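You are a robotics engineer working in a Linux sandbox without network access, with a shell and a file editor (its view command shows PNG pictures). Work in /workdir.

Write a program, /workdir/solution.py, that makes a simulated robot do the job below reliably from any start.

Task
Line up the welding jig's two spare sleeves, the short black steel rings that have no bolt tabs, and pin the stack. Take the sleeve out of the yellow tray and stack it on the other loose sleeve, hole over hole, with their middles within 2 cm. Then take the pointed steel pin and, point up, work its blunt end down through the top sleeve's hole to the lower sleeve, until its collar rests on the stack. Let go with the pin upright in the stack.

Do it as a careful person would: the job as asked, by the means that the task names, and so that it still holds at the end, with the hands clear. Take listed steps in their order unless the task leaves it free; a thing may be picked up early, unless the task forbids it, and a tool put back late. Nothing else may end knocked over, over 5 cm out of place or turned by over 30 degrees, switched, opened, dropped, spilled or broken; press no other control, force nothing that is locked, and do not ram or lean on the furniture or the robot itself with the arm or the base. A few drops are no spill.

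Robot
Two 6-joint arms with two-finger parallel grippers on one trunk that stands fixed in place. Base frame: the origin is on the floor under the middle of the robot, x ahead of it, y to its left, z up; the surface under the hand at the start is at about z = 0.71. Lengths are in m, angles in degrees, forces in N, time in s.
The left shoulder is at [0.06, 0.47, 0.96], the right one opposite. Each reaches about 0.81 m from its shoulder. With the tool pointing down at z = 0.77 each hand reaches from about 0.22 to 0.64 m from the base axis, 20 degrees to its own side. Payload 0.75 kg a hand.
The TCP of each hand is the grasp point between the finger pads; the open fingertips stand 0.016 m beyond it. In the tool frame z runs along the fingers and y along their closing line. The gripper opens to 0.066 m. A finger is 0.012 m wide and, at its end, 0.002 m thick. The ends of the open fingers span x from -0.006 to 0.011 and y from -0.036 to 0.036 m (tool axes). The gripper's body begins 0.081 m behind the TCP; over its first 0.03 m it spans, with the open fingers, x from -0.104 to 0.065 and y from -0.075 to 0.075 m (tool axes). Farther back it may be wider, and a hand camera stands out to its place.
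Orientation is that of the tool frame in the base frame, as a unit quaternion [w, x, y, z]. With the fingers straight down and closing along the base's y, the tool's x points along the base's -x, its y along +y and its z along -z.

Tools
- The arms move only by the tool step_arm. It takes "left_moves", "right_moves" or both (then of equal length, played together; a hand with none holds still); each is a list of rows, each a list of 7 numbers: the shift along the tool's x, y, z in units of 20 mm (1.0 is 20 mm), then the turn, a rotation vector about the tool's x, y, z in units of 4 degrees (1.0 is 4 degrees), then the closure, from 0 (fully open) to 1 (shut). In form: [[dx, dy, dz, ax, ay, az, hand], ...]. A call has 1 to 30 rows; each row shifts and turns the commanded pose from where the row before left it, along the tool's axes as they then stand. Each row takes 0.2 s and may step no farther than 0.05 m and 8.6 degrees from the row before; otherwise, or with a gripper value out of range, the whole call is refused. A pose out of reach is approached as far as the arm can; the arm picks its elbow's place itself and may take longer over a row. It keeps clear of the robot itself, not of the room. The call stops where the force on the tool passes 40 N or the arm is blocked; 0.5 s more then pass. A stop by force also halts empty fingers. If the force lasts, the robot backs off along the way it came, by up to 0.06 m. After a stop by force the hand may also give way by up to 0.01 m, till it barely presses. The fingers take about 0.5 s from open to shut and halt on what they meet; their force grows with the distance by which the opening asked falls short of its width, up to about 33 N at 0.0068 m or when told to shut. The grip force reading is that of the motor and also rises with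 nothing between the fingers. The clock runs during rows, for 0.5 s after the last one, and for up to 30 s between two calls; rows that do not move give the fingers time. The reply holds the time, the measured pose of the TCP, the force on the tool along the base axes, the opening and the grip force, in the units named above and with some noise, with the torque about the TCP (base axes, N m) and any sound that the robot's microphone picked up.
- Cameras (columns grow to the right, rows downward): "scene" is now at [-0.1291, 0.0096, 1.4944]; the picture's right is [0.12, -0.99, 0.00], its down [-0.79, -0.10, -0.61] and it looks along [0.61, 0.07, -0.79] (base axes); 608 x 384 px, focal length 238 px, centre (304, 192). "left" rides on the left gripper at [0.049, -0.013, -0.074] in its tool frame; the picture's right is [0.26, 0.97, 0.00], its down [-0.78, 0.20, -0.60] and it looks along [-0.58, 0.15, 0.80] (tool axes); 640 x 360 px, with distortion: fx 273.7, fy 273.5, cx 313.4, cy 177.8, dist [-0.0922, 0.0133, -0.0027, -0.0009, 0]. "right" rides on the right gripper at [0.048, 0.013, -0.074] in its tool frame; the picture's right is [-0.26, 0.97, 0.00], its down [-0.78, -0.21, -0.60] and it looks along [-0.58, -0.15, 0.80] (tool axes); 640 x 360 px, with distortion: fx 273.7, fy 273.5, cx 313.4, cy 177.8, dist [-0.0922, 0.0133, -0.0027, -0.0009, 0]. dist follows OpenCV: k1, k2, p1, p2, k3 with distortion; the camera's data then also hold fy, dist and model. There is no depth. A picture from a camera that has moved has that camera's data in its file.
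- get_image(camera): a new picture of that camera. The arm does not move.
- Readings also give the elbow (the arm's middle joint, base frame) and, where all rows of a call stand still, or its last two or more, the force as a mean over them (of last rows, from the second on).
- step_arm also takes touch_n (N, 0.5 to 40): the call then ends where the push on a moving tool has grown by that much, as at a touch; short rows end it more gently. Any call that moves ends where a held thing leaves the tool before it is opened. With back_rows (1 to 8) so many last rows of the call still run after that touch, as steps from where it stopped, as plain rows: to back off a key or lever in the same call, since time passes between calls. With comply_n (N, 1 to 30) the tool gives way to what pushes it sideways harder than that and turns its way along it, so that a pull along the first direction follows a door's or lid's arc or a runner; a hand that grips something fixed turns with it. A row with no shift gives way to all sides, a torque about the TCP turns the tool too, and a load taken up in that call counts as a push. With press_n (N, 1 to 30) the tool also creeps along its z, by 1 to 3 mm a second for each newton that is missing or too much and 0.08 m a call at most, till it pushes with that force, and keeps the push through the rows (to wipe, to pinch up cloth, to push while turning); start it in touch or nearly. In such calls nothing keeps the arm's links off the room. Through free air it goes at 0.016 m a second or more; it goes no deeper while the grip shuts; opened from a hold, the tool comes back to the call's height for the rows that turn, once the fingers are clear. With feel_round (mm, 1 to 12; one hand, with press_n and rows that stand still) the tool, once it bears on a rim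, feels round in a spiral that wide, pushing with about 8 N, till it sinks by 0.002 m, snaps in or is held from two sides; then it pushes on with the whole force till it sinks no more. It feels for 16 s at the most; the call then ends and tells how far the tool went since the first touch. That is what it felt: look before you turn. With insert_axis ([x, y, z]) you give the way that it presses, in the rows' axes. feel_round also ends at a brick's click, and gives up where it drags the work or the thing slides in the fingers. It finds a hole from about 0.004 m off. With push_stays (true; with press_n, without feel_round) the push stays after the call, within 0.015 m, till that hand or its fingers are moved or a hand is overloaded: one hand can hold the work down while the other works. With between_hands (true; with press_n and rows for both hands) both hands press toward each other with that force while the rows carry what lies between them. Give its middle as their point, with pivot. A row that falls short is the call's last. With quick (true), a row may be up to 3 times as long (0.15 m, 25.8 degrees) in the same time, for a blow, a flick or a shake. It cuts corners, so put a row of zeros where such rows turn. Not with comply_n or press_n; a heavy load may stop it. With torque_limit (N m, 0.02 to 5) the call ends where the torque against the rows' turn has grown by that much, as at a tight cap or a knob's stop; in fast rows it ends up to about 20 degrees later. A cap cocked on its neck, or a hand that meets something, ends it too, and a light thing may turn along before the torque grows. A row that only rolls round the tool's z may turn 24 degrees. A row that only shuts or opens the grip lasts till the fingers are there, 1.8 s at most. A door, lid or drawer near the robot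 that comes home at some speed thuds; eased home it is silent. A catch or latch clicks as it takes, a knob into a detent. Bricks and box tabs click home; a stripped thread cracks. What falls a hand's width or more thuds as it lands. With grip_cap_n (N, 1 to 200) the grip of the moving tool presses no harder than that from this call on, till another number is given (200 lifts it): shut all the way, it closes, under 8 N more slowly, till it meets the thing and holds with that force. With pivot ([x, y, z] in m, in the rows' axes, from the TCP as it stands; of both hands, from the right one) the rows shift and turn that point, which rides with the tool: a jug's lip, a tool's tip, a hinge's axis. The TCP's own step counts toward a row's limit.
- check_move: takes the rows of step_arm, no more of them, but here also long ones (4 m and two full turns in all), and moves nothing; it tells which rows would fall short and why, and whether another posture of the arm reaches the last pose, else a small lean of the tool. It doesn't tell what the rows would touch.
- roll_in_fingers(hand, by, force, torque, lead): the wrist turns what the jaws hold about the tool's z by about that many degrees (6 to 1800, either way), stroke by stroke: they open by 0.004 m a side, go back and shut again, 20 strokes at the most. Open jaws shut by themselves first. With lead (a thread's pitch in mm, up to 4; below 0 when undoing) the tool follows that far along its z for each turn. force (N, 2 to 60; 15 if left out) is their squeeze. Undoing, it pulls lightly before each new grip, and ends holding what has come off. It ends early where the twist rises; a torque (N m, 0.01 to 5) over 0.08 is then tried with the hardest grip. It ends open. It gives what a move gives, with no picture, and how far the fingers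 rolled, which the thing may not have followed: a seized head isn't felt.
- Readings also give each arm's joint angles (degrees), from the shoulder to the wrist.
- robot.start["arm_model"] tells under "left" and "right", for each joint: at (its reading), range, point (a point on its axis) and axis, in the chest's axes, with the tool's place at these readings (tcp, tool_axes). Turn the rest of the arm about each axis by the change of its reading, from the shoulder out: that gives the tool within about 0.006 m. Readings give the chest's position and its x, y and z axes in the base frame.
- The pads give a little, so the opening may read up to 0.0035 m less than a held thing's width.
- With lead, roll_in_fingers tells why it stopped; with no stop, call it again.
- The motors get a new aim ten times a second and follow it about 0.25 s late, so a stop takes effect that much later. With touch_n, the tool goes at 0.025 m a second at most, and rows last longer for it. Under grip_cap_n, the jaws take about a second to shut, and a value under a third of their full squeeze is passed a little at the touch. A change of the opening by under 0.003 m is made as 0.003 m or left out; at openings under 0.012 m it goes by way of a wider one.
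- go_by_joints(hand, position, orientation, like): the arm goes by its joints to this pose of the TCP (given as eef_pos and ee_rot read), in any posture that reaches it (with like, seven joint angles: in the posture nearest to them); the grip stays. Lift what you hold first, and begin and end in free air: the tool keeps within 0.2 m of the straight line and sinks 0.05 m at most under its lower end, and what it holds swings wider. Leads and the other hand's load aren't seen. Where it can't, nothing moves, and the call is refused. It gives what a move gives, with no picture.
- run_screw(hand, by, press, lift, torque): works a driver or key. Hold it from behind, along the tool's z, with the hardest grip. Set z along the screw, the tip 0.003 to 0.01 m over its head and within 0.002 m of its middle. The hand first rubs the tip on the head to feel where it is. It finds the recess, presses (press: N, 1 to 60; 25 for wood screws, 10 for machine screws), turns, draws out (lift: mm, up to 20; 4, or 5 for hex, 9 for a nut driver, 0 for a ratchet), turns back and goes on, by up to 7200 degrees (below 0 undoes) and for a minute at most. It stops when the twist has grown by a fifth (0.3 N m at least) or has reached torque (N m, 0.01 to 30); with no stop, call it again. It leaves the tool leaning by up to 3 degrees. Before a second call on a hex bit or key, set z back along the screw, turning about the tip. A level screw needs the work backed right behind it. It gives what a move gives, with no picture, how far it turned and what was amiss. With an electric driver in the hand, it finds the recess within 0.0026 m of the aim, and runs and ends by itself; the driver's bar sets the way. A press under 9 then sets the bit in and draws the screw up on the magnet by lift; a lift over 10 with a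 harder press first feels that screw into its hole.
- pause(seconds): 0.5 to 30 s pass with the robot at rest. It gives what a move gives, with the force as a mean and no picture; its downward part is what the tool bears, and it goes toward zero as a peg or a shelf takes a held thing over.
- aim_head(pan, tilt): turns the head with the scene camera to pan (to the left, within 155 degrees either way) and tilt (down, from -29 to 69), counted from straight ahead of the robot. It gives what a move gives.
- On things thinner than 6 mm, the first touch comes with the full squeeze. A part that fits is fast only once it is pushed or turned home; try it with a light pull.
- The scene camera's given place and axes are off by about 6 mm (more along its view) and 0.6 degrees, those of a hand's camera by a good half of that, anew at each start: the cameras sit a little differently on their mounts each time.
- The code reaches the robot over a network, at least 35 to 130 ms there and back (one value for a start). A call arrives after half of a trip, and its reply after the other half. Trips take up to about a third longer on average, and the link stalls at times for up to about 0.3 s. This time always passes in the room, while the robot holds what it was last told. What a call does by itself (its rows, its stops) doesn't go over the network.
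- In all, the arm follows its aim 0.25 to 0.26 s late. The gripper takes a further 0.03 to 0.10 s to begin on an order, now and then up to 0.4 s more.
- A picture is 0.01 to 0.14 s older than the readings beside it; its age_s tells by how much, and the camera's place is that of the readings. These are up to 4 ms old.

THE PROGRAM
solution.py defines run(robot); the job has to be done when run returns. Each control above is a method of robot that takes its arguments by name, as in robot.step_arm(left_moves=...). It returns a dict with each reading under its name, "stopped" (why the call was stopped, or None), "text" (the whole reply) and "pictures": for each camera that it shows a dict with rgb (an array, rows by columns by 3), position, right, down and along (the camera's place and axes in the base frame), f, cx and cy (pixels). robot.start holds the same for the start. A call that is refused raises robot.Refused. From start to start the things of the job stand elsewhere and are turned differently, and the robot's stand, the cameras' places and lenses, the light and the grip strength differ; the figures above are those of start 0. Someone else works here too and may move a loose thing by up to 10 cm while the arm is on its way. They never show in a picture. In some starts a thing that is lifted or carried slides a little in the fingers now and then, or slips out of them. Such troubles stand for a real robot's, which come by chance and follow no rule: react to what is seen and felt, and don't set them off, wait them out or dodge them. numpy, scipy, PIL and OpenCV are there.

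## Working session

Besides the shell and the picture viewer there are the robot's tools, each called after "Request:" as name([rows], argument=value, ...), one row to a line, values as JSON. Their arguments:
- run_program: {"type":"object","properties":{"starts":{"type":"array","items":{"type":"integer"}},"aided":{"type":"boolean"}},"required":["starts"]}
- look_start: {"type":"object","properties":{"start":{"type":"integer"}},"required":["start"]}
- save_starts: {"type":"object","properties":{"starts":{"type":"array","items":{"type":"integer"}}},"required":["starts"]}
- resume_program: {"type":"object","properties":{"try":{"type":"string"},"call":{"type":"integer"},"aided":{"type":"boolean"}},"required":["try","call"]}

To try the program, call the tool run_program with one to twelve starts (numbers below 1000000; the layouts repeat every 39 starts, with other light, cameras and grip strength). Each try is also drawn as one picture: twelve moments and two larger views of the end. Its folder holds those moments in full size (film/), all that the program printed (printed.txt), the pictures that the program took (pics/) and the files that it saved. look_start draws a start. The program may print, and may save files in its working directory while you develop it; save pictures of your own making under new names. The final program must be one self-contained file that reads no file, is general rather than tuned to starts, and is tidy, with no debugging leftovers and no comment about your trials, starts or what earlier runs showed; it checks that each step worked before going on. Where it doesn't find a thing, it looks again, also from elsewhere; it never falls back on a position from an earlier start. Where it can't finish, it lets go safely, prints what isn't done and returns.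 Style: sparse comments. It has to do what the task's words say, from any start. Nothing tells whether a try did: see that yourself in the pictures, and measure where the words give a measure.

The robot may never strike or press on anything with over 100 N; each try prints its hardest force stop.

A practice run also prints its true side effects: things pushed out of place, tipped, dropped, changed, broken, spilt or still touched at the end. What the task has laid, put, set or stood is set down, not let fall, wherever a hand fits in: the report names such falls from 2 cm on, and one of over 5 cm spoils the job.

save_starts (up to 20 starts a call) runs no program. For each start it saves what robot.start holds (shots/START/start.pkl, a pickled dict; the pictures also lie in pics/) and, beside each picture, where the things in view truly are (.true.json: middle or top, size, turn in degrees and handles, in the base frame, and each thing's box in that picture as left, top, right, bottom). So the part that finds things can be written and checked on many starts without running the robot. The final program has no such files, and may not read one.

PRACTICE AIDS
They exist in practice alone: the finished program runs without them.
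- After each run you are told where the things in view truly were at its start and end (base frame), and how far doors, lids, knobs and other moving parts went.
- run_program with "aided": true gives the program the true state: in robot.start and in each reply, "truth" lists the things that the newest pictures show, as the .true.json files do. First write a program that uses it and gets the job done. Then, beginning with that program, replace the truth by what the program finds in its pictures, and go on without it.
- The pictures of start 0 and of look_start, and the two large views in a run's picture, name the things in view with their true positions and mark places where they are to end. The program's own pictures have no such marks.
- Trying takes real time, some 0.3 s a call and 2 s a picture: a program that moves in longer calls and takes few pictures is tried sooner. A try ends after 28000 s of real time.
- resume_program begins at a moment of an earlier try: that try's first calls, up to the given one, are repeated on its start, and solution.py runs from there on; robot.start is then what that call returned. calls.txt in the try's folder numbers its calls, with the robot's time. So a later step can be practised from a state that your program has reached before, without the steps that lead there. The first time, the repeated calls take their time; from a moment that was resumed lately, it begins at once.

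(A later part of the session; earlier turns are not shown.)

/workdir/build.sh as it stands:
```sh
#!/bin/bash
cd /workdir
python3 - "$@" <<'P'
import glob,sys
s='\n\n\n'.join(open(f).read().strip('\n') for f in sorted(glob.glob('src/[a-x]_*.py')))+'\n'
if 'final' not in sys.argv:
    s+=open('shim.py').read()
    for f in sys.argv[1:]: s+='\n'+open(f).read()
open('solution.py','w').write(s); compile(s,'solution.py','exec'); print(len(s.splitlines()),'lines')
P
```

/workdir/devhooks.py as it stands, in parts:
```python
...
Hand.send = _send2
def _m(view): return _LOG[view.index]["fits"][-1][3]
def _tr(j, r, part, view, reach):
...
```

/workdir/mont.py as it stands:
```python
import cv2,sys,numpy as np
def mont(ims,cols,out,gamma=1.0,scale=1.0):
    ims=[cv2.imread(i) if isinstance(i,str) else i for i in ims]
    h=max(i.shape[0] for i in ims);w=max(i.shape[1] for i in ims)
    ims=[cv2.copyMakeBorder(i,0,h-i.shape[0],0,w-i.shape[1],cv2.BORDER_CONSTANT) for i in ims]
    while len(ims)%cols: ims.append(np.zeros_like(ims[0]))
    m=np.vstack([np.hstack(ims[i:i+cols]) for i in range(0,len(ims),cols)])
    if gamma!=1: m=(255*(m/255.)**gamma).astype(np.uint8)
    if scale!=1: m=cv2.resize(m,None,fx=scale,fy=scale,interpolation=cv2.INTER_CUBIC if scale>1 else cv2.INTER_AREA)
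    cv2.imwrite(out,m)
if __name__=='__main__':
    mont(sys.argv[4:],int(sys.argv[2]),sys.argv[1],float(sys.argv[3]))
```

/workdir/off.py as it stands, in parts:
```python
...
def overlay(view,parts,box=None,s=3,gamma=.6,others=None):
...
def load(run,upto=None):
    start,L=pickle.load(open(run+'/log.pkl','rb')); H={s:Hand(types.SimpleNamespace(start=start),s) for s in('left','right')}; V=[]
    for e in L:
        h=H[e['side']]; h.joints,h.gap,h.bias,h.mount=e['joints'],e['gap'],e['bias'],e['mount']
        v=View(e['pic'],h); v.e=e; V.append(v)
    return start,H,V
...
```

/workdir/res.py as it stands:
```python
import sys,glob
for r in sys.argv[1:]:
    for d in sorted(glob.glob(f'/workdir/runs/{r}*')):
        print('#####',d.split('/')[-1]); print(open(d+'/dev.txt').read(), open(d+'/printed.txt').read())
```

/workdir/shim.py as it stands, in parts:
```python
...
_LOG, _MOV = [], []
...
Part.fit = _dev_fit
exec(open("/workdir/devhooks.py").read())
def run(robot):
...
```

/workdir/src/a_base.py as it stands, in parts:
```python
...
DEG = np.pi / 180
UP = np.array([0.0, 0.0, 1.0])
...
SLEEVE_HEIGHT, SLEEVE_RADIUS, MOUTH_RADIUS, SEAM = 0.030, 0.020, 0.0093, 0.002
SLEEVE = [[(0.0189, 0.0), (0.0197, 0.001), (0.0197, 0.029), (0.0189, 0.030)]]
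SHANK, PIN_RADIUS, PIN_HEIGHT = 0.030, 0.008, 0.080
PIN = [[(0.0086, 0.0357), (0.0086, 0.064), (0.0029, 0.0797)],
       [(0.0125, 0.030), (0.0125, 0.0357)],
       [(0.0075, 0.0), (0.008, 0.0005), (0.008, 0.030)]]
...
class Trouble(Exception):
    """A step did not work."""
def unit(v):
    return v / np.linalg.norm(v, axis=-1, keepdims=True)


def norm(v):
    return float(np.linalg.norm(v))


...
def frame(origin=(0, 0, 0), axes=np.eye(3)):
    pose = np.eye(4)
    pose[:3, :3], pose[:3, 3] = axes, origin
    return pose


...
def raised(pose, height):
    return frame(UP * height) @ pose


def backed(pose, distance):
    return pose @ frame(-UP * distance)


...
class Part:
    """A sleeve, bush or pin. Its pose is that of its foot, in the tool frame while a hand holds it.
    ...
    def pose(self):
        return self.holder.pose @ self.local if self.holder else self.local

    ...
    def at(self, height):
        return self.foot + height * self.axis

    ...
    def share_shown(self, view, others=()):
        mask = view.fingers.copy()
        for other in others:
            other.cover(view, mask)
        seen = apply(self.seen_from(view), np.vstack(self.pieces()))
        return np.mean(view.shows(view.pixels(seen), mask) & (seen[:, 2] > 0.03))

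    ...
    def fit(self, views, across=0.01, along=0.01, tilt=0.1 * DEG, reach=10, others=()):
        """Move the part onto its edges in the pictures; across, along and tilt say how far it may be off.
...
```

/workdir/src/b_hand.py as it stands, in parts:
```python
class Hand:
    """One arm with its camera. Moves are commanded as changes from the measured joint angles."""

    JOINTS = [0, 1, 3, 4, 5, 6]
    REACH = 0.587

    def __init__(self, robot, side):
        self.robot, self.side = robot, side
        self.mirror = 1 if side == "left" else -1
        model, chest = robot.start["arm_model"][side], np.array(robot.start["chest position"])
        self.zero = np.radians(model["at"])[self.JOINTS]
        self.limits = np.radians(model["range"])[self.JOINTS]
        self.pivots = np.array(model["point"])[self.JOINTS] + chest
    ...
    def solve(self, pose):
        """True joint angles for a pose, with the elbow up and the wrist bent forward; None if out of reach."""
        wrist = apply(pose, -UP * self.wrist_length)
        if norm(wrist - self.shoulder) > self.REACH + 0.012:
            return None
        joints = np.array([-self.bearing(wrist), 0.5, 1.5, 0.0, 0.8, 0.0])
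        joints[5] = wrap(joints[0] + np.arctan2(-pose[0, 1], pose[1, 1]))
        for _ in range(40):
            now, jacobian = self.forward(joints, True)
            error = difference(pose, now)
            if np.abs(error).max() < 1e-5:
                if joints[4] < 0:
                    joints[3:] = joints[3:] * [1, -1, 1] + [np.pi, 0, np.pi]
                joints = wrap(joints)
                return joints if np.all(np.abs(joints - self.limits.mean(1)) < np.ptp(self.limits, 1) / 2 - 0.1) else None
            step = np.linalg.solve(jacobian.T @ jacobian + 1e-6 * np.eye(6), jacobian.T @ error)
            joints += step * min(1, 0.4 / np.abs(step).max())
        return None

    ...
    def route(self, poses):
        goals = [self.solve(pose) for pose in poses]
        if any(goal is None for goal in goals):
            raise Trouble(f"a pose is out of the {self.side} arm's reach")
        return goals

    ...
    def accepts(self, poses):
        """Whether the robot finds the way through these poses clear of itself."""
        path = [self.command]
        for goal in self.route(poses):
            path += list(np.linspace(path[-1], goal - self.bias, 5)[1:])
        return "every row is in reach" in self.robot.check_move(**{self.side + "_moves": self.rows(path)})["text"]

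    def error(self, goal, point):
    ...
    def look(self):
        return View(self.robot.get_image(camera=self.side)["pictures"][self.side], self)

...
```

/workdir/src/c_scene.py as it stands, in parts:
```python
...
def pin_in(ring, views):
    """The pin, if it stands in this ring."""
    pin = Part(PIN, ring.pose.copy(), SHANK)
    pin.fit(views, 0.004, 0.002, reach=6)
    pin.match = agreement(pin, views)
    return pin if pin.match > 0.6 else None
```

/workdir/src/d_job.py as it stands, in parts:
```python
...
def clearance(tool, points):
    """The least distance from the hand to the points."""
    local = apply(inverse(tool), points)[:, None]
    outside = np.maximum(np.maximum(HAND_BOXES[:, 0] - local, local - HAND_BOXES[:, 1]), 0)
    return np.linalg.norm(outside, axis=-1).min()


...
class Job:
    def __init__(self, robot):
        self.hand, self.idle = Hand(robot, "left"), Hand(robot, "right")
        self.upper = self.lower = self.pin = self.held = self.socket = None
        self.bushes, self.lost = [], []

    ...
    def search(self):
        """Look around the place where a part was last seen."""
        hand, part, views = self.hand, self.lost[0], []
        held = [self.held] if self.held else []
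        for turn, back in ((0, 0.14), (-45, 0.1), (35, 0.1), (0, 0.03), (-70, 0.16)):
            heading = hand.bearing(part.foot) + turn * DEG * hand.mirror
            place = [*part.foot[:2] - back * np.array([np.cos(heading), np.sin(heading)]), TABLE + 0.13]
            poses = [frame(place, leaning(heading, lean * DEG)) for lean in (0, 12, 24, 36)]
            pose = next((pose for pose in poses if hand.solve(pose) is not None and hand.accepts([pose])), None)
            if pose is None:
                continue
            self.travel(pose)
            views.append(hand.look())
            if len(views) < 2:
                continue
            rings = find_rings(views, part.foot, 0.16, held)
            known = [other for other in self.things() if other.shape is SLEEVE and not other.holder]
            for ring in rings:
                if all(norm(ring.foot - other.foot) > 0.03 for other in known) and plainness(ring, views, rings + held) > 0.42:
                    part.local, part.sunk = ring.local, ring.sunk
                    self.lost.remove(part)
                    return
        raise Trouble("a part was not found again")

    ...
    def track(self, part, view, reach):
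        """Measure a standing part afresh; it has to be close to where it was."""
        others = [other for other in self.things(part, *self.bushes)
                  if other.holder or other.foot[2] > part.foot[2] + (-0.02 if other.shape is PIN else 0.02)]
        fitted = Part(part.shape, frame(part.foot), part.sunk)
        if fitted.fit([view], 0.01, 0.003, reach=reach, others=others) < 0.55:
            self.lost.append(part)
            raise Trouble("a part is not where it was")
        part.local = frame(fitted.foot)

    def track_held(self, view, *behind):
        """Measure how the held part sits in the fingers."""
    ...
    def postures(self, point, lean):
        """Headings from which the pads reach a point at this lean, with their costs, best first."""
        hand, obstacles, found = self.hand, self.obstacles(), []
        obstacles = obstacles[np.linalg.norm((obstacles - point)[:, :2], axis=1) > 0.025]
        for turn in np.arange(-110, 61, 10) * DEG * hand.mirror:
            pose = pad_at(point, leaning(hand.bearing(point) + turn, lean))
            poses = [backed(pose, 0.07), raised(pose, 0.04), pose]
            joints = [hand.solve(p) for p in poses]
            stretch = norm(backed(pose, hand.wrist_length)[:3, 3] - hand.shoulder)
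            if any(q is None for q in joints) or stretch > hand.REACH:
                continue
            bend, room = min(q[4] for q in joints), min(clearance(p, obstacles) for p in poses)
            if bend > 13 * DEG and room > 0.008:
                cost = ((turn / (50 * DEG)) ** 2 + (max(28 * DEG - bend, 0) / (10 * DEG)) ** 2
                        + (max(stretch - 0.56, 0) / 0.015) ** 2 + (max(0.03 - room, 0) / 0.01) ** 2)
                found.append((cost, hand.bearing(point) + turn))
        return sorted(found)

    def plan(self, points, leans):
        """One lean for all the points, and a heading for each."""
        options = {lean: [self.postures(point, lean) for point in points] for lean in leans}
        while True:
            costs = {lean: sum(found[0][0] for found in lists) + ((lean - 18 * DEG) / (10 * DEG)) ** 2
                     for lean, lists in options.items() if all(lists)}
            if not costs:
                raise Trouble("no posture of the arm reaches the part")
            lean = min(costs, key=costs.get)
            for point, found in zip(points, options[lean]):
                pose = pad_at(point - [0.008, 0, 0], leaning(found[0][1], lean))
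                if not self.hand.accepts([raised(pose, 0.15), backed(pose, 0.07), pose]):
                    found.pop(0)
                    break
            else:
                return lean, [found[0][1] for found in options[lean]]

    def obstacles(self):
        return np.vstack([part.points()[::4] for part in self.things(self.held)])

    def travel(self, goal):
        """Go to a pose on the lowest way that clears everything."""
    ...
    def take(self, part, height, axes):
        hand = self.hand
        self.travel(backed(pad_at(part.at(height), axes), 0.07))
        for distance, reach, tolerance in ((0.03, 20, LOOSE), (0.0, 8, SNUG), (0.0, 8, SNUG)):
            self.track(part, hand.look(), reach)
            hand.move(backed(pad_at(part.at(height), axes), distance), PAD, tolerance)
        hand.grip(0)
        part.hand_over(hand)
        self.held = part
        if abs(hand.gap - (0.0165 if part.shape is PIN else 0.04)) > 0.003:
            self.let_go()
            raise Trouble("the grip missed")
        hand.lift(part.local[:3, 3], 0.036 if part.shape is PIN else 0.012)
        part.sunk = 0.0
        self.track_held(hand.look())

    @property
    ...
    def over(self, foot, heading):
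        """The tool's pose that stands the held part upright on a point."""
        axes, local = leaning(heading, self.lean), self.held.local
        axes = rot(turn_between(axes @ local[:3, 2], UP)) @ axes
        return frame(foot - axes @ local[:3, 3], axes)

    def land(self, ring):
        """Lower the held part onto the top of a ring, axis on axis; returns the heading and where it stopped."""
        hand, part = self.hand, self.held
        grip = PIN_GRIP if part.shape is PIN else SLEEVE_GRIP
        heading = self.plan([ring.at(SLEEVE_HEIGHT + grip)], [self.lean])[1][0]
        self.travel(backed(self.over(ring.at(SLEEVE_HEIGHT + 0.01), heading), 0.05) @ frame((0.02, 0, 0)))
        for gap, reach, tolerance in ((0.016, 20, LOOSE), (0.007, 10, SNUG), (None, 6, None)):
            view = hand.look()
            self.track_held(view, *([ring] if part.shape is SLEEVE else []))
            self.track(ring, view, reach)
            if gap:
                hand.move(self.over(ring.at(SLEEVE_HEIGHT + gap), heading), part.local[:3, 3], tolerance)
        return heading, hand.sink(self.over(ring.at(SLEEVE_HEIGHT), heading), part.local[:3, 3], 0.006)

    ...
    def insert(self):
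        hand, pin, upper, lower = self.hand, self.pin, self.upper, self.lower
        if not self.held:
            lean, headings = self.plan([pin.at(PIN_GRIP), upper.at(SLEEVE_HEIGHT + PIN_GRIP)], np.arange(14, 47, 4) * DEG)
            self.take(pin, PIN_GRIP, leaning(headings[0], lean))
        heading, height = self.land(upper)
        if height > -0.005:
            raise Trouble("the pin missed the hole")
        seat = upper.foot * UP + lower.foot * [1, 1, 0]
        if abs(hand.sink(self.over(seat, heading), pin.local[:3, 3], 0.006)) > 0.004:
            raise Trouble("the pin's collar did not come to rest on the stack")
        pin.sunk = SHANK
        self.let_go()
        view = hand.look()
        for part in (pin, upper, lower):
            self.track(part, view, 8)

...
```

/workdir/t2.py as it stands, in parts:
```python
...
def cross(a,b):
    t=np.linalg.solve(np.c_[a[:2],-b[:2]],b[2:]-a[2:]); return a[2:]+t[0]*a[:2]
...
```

```bash
cd /workdir; python3 res.py 020 | cut -c1-260
```

```text
##### 020_start1
== advance, call 1
cal True [ 0.   -0.13 -0.21 -0.16 -0.66  1.55]
survey [('pin', [535.0, 181.0, 711.0], 0.86), ('upper', [335.0, 230.0, 713.0], 0.93), ('lower', [502.0, 10.0, 711.0], 1.0), ('?', [535.0, 101.0, 711.0], 0.91), ('?', [535.0, 181.0, 711.0], 0.89), ('?', [533.0, -274.0, 712.0], 0.8)]
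== advance, call 25
plan 22.0 [  8.84 -46.12]
  v12 upper [333.5 229.6 714.4] m 1.00 
  v13 upper [333.1 229.9 713.9] m 1.00 
    move 2 [ 0.16 -0.06 -0.34 -0.09 -0.24  0.  ]
  v14 upper [332.8 230.  713.6] m 0.93 
    move 0 [-0.19  0.08 -0.68 -0.09 -0.24  0.  ]
    grip 0 0.0414
    lift 7
  v15 held [11.   0.1 24. ] ax [21.2  0.3] m 0.97 gap 0.0414
plan 21.2 [-46.12]
  v16 held [11.   0.1 24. ] ax [21.2  0.3] m 0.93 gap 0.0413
  ! track a part is not where it was view 16 call 50
  ! advance a part is not where it was view 16 call 50
    lift 6
== advance, call 56
search [('pin', [535.0, 181.0, 711.0]), ('upper', [501.0, 123.0, 813.0]), ('lower', [503.0, 9.0, 710.0])]
== advance, call 64
plan 21.2 [-46.13]
  v19 held [11.   0.1 24. ] ax [21.2  0.3] m 0.94 gap 0.0413
  v19 lower [503.1   9.7 709.8] m 1.00 rel [-20.8   27.25  49.4 ]
  v20 held [11.   0.1 24. ] ax [21.2  0.3] m 0.92 gap 0.0413
  v20 lower [503.4   9.8 708.5] m 1.00 rel [-2.23  2.99 13.74]
    move 1 [ 0.71  0.69 -1.15 -0.15 -0.29 -0.22]
  v21 held [11.   0.1 24. ] ax [21.2  0.3] m 0.91 gap 0.0413
  v21 lower [503.3   9.8 708.3] m 0.96 rel [-0.63 -0.74  8.37]
    sink 17 [-0.47  0.64 -1.57  0.12  0.04 -0.34] lag 0.47 -0.16
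    grip 0.066 0.0656
  v22 upper [503.2   9.5 740.4] m 0.94 
  v22 lower [503.8   9.1 707.7] m 1.00 
== advance, call 94
plan 22.0 [-41.36 -46.1 ]
  v23 pin [534.4 180.6 711.7] m 0.86 
  v24 pin [534.4 181.  710.9] m 0.82 
    move 1 [ 0.59 -0.56  0.23 -0.11  0.18  0.1 ]
  v25 pin [534.3 181.2 710.9] m 0.69 
    move 0 [ 0.46 -0.4   0.21 -0.11  0.18  0.1 ]
    grip 0 0.017
    lift 12
  v26 held [22.2  0.6 53.2] ax [18.8 -0.5] m 0.99 gap 0.0170
  ! plan a pose is out of the left arm's reach view 26 call 120
  ! advance a pose is out of the left arm's reach view 26 call 120
    lift 6
== advance, call 126
  ! plan a pose is out of the left arm's reach view 26 call 126
  ! advance a pose is out of the left arm's reach view 26 call 126
== advance, call 126
  ! plan a pose is out of the left arm's reach view 26 call 126
  ! advance a pose is out of the left arm's reach view 26 call 126
== advance, call 126
  ! plan a pose is out of the left arm's reach view 26 call 126
  ! advance a pose is out of the left arm's reach view 26 call 126
== advance, call 126
  ! plan a pose is out of the left arm's reach view 26 call 126
  ! advance a pose is out of the left arm's reach view 26 call 126
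== advance, call 126
  ! plan a pose is out of the left arm's reach view 26 call 126
  ! advance a pose is out of the left arm's reach view 26 call 126
 a part is not where it was
a pose is out of the left arm's reach
a pose is out of the left arm's reach
a pose is out of the left arm's reach
a pose is out of the left arm's reach
a pose is out of the left arm's reach
a pose is out of the left arm's reach

##### 020_start13
== advance, call 1
cal True [-0.    0.    0.02  2.12  0.48 -3.34]
survey [('pin', [424.0, 74.0, 707.0], 0.82), ('upper', [224.0, 127.0, 710.0], 0.92), ('lower', [219.0, -85.0, 706.0], 0.98), ('?', [422.0, -5.0, 707.0], 0.79), ('?', [424.0, 74.0, 708.0], 0.81)]
== advance, call 25
plan 26.0 [-134.39 -143.99]
  v12 upper [225.2 127.9 712.3] m 0.92 
  v13 upper [225.2 127.9 711.8] m 0.96 
    move 3 [ 0.43 -0.49  0.63 -0.36 -0.03 -0.35]
  v14 upper [225.1 127.7 711.4] m 0.85 
    move 0 [ 0.39 -0.64  0.29 -0.36 -0.03 -0.35]
    grip 0 0.0398
    lift 7
  v15 held [11.4  0.2 23.1] ax [25.6  0.1] m 0.93 gap 0.0398
plan 25.6 [-133.99]
  v16 held [11.4  0.2 23.1] ax [25.6  0.1] m 0.77 gap 0.0398
  v16 lower [220.  -84.8 705.9] m 1.00 rel [25.62 37.36 38.71]
  v17 held [11.4  0.2 23.1] ax [25.6  0.1] m 0.83 gap 0.0398
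  v17 lower [220.2 -85.2 705.9] m 0.74 rel [-0.    0.64 15.52]
    move 2 [-0.39  0.91  1.02  0.49  0.34  0.23]
  v18 held [10.9  0.3 23.7] ax [25.6  0.7] m 0.91 gap 0.0398
  v18 lower [219.8 -85.3 705.7] m 0.90 rel [ 0.42 -1.48  5.87]
    sink 12 [-0.51  1.26 -1.16  0.14 -0.06  0.2 ] lag 0.47 -0.09
    grip 0.066 0.0658
  v19 upper [219.3 -84.6 737.2] m 0.93 
  v19 lower [219.8 -85.6 705.1] m 0.98 
== advance, call 266
plan 18.0 [-47.39 -53.97]
  v20 pin [423.2  74.7 708.8] m 0.83 
  v21 pin [423.3  74.8 708.2] m 0.80 
    move 2 [-0.85  0.45 -0.31  0.31  0.17 -0.12]
  v22 pin [423.2  75.1 707.7] m 0.63 
    move 0 [-0.98  0.79 -0.88  0.31  0.17 -0.12]
    grip 0 0.017
    lift 12
  v23 held [19.3  0.5 53.5] ax [15.5 -0.5] m 1.00 gap 0.0170
plan 15.5 [-73.97]
  v24 held [19.4  0.5 53.5] ax [15.6 -0.5] m 0.91 gap 0.0170
  v24 upper [218.4 -85.3 737.4] m 1.00 rel [-5.7  33.93 48.75]
  v25 held [19.3  0.5 53.4] ax [15.4 -0.6] m 0.99 gap 0.0170
  v25 upper [218.6 -84.8 738. ] m 1.00 rel [ 0.32  0.44 14.03]
    move 9 [-0.09  1.13 -2.31  0.2   0.03  0.07]
  v26 held [19.3  0.5 53.4] ax [15.4 -0.5] m 0.97 gap 0.0170
  v26 upper [218.5 -84.6 737.7] m 0.98 rel [ 0.18 -1.31  9.58]
    sink 13 [ 0.29 -0.69  7.66 -0.49 -0.04 -0.05] lag -0.16 -0.16
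    sink 21 [-0.25  0.84 -0.92 -0.09 -0.01 -0.06] lag 0.62 0.05
    grip 0.066 0.0653
  v27 pin [220.1 -86.9 738. ] m 0.91 
  v27 upper [220.7 -87.3 737.9] m 1.00 
  v27 lower [219.6 -85.5 704.5] m 1.00 
== advance, call 359
 
##### 020_start6
== advance, call 1
cal True [-0.   -0.08 -0.12 -3.43 -1.41 -1.55]
survey [('pin', [541.0, 91.0, 712.0], 0.9), ('upper', [341.0, 137.0, 715.0], 0.94), ('lower', [475.0, -98.0, 713.0], 1.0), ('?', [542.0, 90.0, 712.0], 0.82), ('?', [543.0, 10.0, 712.0], 0.87)]
== advance, call 25
  ! plan no posture of the arm reaches the part view 11 call 25
  ! advance no posture of the arm reaches the part view 11 call 25
== advance, call 25
  ! plan no posture of the arm reaches the part view 11 call 25
  ! advance no posture of the arm reaches the part view 11 call 25
== advance, call 25
  ! plan no posture of the arm reaches the part view 11 call 25
  ! advance no posture of the arm reaches the part view 11 call 25
== advance, call 25
  ! plan no posture of the arm reaches the part view 11 call 25
  ! advance no posture of the arm reaches the part view 11 call 25
== advance, call 25
  ! plan no posture of the arm reaches the part view 11 call 25
  ! advance no posture of the arm reaches the part view 11 call 25
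== advance, call 25
  ! plan no posture of the arm reaches the part view 11 call 25
  ! advance no posture of the arm reaches the part view 11 call 25
== advance, call 25
  ! plan no posture of the arm reaches the part view 11 call 25
  ! advance no posture of the arm reaches the part view 11 call 25
== advance, call 25
  ! plan no posture of the arm reaches the part view 11 call 25
  ! advance no posture of the arm reaches the part view 11 call 25
== advance, call 25
  ! plan no posture of the arm reaches the part view 11 call 25
  ! advance no posture of the arm reaches the part view 11 call 25
 no posture of the arm reaches the part
no posture of the arm reaches the part
no posture of the arm reaches the part
no posture of the arm reaches the part
no posture of the arm reaches the part
no posture of the arm reaches the part
no posture of the arm reaches the part
no posture of the arm reaches the part
no posture of the arm reaches the part
```

```bash
cd /workdir; cat > t14.py <<'E'
from off import *
import json
LAY={}
for s in range(39):
    T={}
    for f in glob.glob(f'shots/{s}/pics/*.true.json'):
        d=json.load(open(f)); d=d if isinstance(d,list) else d['things']
        for t in d: T[(t['name'],round(t['centre'][2],3))]=np.array(t['centre'])
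    up=T.get(('spare bush',.729)); lo=T.get(('spare bush',.725)); pin=T.get(('locating pin',.75))
    if up is None and ('pin tray',.727) in T: up=T[('pin tray',.727)]-[.02,0,0]
    if up is None: up=pin-[.2,-.05,0]
    if pin is None: pin=up+[.2,-.05,0]
    LAY[s]=(up,lo,pin)
pickle.dump(LAY,open('lay.pkl','wb'))
st=pickle.load(open('shots/1/start.pkl','rb')); h=Hand(types.SimpleNamespace(start=st),'left')
print(h.wrist_length,h.shoulder,h.pivots,np.degrees(h.limits))
L,R=np.array([.06,.47]),np.array([.06,-.47])
for s,(u,l,p) in LAY.items():
    if l is None: print(s,'?',u[:2]); continue
    print(s,u[:2],l[:2].round(3),'L',np.array([norm(x[:2]-L) for x in(u,l,p)]),'R',np.array([norm(x[:2]-R) for x in(u,l,p)]))
for lean in (20,30,38,46,54,60,70):
    o=[]
    for z in(.733,.759,.79):
        w=h.wrist_length+.006; o.append(np.sqrt(.587**2-(z+w*np.cos(lean*DEG)-.96)**2)+w*np.sin(lean*DEG))
    print(lean,np.round(o,3).tolist())
E
python3 t14.py
```

```text
0.19981621555819745 [0.06 0.47 0.96] [[0.06 0.47 0.91]
 [0.06 0.47 0.96]
 [0.12 0.42 1.26]
 [0.27 0.3  1.2 ]
 [0.34 0.24 1.18]
 [0.34 0.24 1.07]] [[-175.  175.]
 [-104.   70.]
 [   2.  178.]
 [-175.  175.]
 [-105.  126.]
 [-175.  175.]]
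0 [0.33 0.23] [ 0.34 -0.09] L [0.36 0.62 0.55] R [0.75 0.48 0.8 ]
1 [0.33 0.23] [0.5  0.01] L [0.36 0.64 0.55] R [0.75 0.65 0.8 ]
2 [0.23 0.18] [ 0.31 -0.15] L [0.34 0.67 0.5 ] R [0.67 0.41 0.7 ]
3 [0.28 0.18] [0.38 0.04] L [0.36 0.54 0.54] R [0.69 0.6  0.73]
4 [0.28 0.18] [ 0.29 -0.  ] L [0.36 0.53 0.54] R [0.69 0.52 0.73]
5 [0.28 0.23] [ 0.42 -0.06] L [0.33 0.64 0.51] R [0.73 0.55 0.77]
6 [0.33 0.13] [ 0.46 -0.11] L [0.43 0.7  0.61] R [0.66 0.54 0.72]
7 [0.33 0.23] [ 0.48 -0.02] L [0.36 0.65 0.55] R [0.75 0.61 0.8 ]
8 [0.28 0.18] [ 0.29 -0.06] L [0.36 0.58 0.54] R [0.69 0.48 0.73]
9 [0.38 0.28] [ 0.43 -0.01] L [0.37 0.61 0.57] R [0.82 0.59 0.87]
10 [0.23 0.18] [ 0.33 -0.09] L [0.34 0.62 0.5 ] R [0.67 0.47 0.7 ]
11 [0.23 0.18] [ 0.34 -0.01] L [0.34 0.56 0.5 ] R [0.67 0.54 0.7 ]
12 [0.23 0.18] [ 0.33 -0.03] L [0.34 0.56 0.5 ] R [0.67 0.52 0.7 ]
13 [0.23 0.13] [ 0.23 -0.08] L [0.38 0.58 0.54] R [0.62 0.42 0.66]
14 [0.28 0.23] [ 0.36 -0.06] L [0.33 0.61 0.51] R [0.73 0.51 0.77]
15 [0.28 0.23] [ 0.31 -0.03] L [0.33 0.56 0.51] R [0.73 0.5  0.77]
16 [0.33 0.23] [ 0.43 -0.07] L [0.36 0.66 0.55] R [0.75 0.54 0.8 ]
17 [0.28 0.23] [0.27 0.04] L [0.33 0.48 0.51] R [0.73 0.56 0.77]
18 [0.33 0.23] [0.31 0.07] L [0.36 0.48 0.55] R [0.75 0.59 0.8 ]
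19 [0.23 0.18] [ 0.34 -0.16] L [0.34 0.69 0.5 ] R [0.67 0.42 0.7 ]
20 [0.33 0.18] [0.41 0.07] L [0.4  0.53 0.58] R [0.7  0.64 0.76]
21 [0.33 0.23] [0.39 0.03] L [0.36 0.55 0.55] R [0.75 0.6  0.8 ]
22 [0.33 0.23] [0.33 0.01] L [0.36 0.53 0.55] R [0.75 0.55 0.8 ]
23 [0.43 0.23] [ 0.42 -0.06] L [0.44 0.64 0.64] R [0.79 0.55 0.86]
24 [0.33 0.23] [ 0.42 -0.09] L [0.36 0.67 0.55] R [0.75 0.53 0.8 ]
25 [0.33 0.18] [ 0.42 -0.01] L [0.4  0.6  0.58] R [0.7  0.59 0.76]
26 [0.28 0.18] [ 0.43 -0.07] L [0.36 0.66 0.54] R [0.69 0.54 0.73]
27 [0.23 0.13] [ 0.34 -0.09] L [0.38 0.62 0.54] R [0.62 0.48 0.66]
28 [0.28 0.18] [ 0.34 -0.17] L [0.36 0.69 0.54] R [0.69 0.41 0.73]
29 [0.33 0.23] [ 0.43 -0.07] L [0.36 0.65 0.55] R [0.75 0.55 0.8 ]
30 [0.38 0.08] [ 0.36 -0.14] L [0.5  0.68 0.68] R [0.64 0.45 0.72]
31 [0.28 0.13] [ 0.38 -0.01] L [0.4  0.57 0.57] R [0.64 0.56 0.69]
32 [0.33 0.03] [ 0.38 -0.11] L [0.52 0.66 0.68] R [0.57 0.48 0.65]
33 [0.38 0.28] [ 0.35 -0.01] L [0.37 0.56 0.57] R [0.82 0.55 0.87]
34 [0.28 0.18] [ 0.42 -0.08] L [0.36 0.65 0.54] R [0.69 0.53 0.73]
35 [0.33 0.13] [ 0.33 -0.03] L [0.43 0.57 0.61] R [0.66 0.51 0.72]
36 [0.38 0.28] [ 0.51 -0.04] L [0.37 0.68 0.57] R [0.82 0.62 0.87]
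37 [0.28 0.13] [ 0.29 -0.07] L [0.4  0.58 0.57] R [0.64 0.46 0.69]
38 [0.28 0.08] [ 0.33 -0.03] L [0.45 0.57 0.61] R [0.59 0.51 0.65]
20 [0.656, 0.657, 0.657]
30 [0.688, 0.689, 0.69]
38 [0.71, 0.712, 0.714]
46 [0.729, 0.732, 0.734]
54 [0.744, 0.748, 0.751]
60 [0.752, 0.757, 0.761]
70 [0.759, 0.766, 0.772]
```

```bash
cd /workdir; cat > t15.py <<'E'
from off import *
run=sys.argv[1]; st,H,V=load('runs/'+run); ims=[]
for i in map(int,sys.argv[2:]):
    v=V[i]; h=v.hand; parts=[]
    for name,local,held,m,_ in v.e['fits']:
        p=Part(PIN if name=='pin' else SLEEVE,local); p.holder=h if held else None; parts.append(p); print(i,name,held,round(m,2),local[:3,3]*1e3)
    h.joints,h.bias,h.mount=v.e['joints'],v.e['bias'],v.e['mount']
    ims.append(overlay(v,parts,s=2))
cv2.imwrite('v/a.png',np.vstack(ims))
E
python3 t15.py 020_start1 16 25
```

```text
16 sleeve True 0.93 [11.06  0.22 24.1 ]
16 sleeve False 0.0 [502.38  10.09 711.12]
25 pin False 0.69 [534.25 181.21 710.87]
```

View /workdir/v/a.png

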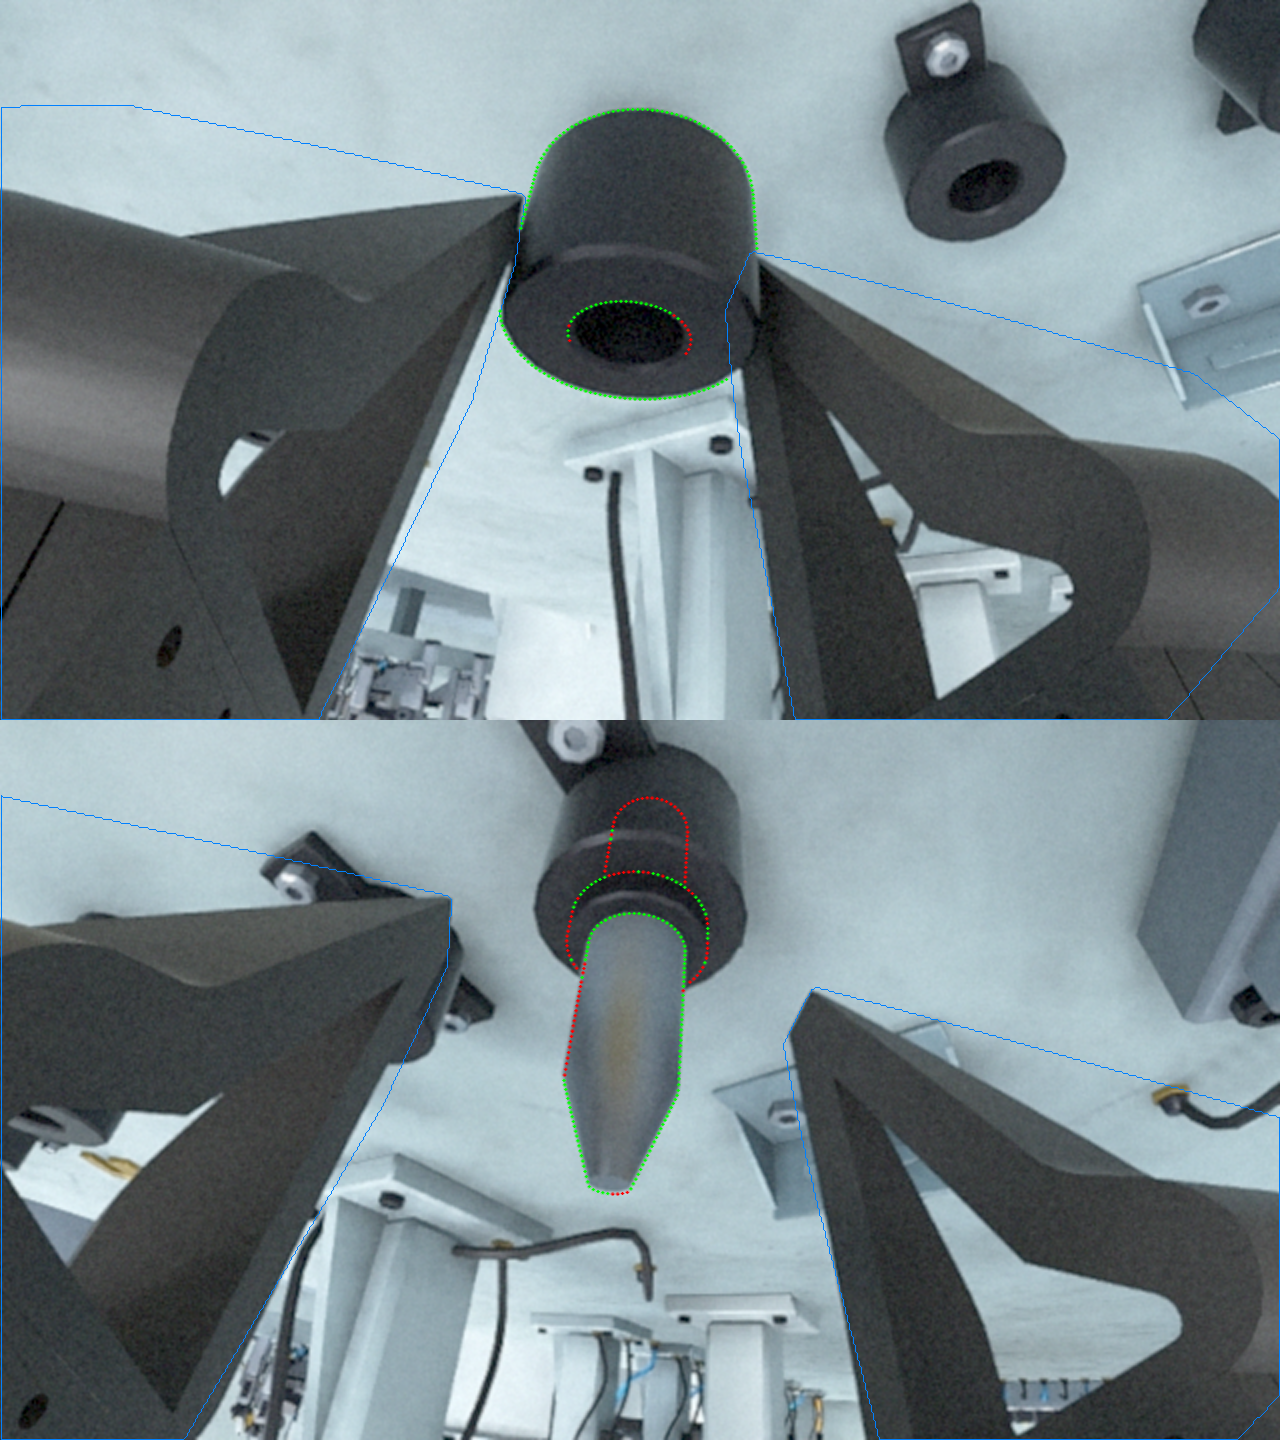

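```bash
cd /workdir; cat >> off.py <<'E'
import types as _t
_m=_t.ModuleType('solmod'); sys.modules['solmod']=_m
for _k in ('Hand','Job','Part','View'): setattr(_m,_k,globals()[_k])
class _U(pickle.Unpickler):
    def persistent_load(self,k): return {'PIN':PIN,'SLEEVE':SLEEVE,'robot':types.SimpleNamespace(check_move=lambda **k:{'text':'every row is in reach'})}[k]
def ckpt(path): return _U(open('/workdir/runs/'+path,'rb')).load()[0]
E
cat > t16.py <<'E'
from off import *
j=ckpt('020_start6/ck_25.pkl')
for lean in range(30,50,2):
    print(lean,[[(round(c,1),round(np.degrees(h))) for c,h in j.postures(p,lean*DEG)][:4] for p in (j.upper.at(.019),j.lower.at(.049))])
E
python3 t16.py; grep -c check_move runs/020_start6/calls.txt
```

```text
30 [[(np.float64(0.8), -90), (np.float64(0.8), -10), (np.float64(1.0), -100), (np.float64(1.0), 0)], []]
32 [[(np.float64(0.7), -90), (np.float64(0.7), -10), (np.float64(1.0), -100), (np.float64(1.0), 0)], []]
34 [[(np.float64(0.7), -90), (np.float64(0.7), -10), (np.float64(0.9), -80), (np.float64(0.9), -20)], []]
36 [[(np.float64(0.6), -90), (np.float64(0.6), -10), (np.float64(0.7), -80), (np.float64(0.7), -20)], []]
38 [[(np.float64(0.5), -80), (np.float64(0.5), -20), (np.float64(0.6), -90), (np.float64(0.6), -10)], []]
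40 [[(np.float64(0.4), -80), (np.float64(0.4), -20), (np.float64(0.6), -90), (np.float64(0.6), -10)], []]
42 [[(np.float64(0.4), -80), (np.float64(0.4), -20), (np.float64(0.4), -70), (np.float64(0.4), -30)], [(np.float64(1.1), -64), (np.float64(1.1), -44), (np.float64(1.4), -54)]]
44 [[(np.float64(0.2), -70), (np.float64(0.2), -30), (np.float64(0.4), -80), (np.float64(0.4), -20)], [(np.float64(1.2), -64), (np.float64(1.3), -44), (np.float64(2.1), -54)]]
46 [[(np.float64(0.2), -70), (np.float64(0.2), -30), (np.float64(0.4), -80), (np.float64(0.4), -20)], [(np.float64(1.7), -64), (np.float64(1.7), -44)]]
48 [[(np.float64(0.2), -70), (np.float64(0.2), -30), (np.float64(0.4), -80), (np.float64(0.4), -20)], [(np.float64(0.5), -34), (np.float64(0.6), -74)]]
0
```

```bash
cd /workdir; python3 - <<'E'
def sub(f,*pairs):
    s=open(f).read()
    for a,b in zip(pairs[::2],pairs[1::2]):
        assert s.count(a)==1,(f,a,s.count(a)); s=s.replace(a,b)
    open(f,'w').write(s)
sub('src/a_base.py',
"SHANK, PIN_RADIUS, PIN_HEIGHT = 0.030, 0.008, 0.080","COLLAR_TOP = 0.0357",
"[[(0.0086, 0.0357),","[[(0.0086, COLLAR_TOP),",
"(0.0125, 0.0357)]","(0.0125, 0.0356)]")
sub('src/c_scene.py',"ring.pose.copy(), SHANK","ring.pose.copy(), COLLAR_TOP")
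sub('src/b_hand.py',"REACH = 0.587","REACH = 0.596","self.REACH + 0.012","self.REACH + 0.006",
'''        path = [self.command]
        for goal in self.route(poses):
''','''        path = [self.command]
        for goal in map(self.solve, poses):
            if goal is None:
                return False
''')
sub('src/d_job.py',"pin.sunk = SHANK","pin.sunk = COLLAR_TOP",
'''        fitted = Part(part.shape, frame(part.foot), part.sunk)
        if fitted.fit([view], 0.01, 0.003, reach=reach, others=others) < 0.55:
            self.lost.append(part)
            raise Trouble("a part is not where it was")
        part.local = frame(fitted.foot)
''','''        fitted, shown = Part(part.shape, frame(part.foot), part.sunk), part.share_shown(view, others)
        if shown < 0.08:
            return
        along, tilt = 0.003 if shown > 0.6 else 0.0002, (1.0 if part.shape is PIN else 0.1) * DEG
        if fitted.fit([view], 0.01, along, tilt, reach, others) < 0.6:
            self.lost.append(part)
            raise Trouble("a part is not where it was")
        part.local = fitted.local
''',
"self.hand.accepts([raised(pose, 0.15), backed(pose, 0.07), pose])","self.hand.accepts([raised(backed(pose, 0.07), 0.1), backed(pose, 0.07), pose])",
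"self.hand, self.obstacles(), []","self.hand, self.obstacles(), []",
"(max(stretch - 0.56, 0) / 0.015) ** 2","(max(stretch - 0.565, 0) / 0.012) ** 2",
'''        self.travel(backed(self.over(ring.at(SLEEVE_HEIGHT + 0.01), heading), 0.05) @ frame((0.02, 0, 0)))
''','''        self.travel(self.vantage(ring, self.over(ring.at(SLEEVE_HEIGHT + 0.03), heading)))
''',
'''    def land(self, ring):''','''    def vantage(self, ring, pose):
        """A pose close to this one from which the camera sees the ring past the held part."""
        hand, view, options = self.hand, copy(self.view), []
        aside = unit(pose[:3, 1] * [1, 1, 0])
        for back, side in np.mgrid[0:0.061:0.02, -0.08:0.081:0.02].reshape(2, -1).T:
            shifted = frame(side * aside - back * np.cross(aside, UP)) @ pose
            view.pose = shifted @ hand.mount
            options.append((ring.share_shown(view, [self.held]) - 2 * np.hypot(back, side), shifted))
        for _, shifted in sorted(options, key=lambda option: -option[0]):
            if clearance(shifted, self.obstacles()) > 0.02 and hand.accepts([raised(shifted, 0.05), shifted]):
                return shifted
        raise Trouble("the ring cannot be seen past the held part")

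    def land(self, ring):''',
'''        self.track_held(hand.look())
''','''        self.view = hand.look()
        self.track_held(self.view)
''',
"self.held = self.socket = None","self.held = self.socket = self.view = None",
"part.local, part.sunk = ring.local, ring.sunk","part.local, part.sunk = frame(ring.foot), ring.sunk",
)
E
cat > sub.py <<'E'
def sub(f,*pairs):
    s=open('/workdir/'+f).read()
    for a,b in zip(pairs[::2],pairs[1::2]):
        assert s.count(a)==1,(f,a,s.count(a)); s=s.replace(a,b)
    open('/workdir/'+f,'w').write(s)
E
python3 - <<'E'
from sub import sub
sub('devhooks.py','def _m(view): return _LOG[view.index]["fits"][-1][3]','def _m(view): return _LOG[view.index]["fits"][-1][3] if _LOG[view.index]["fits"] else -1')
E
./build.sh
```

```text
1004 lines
```

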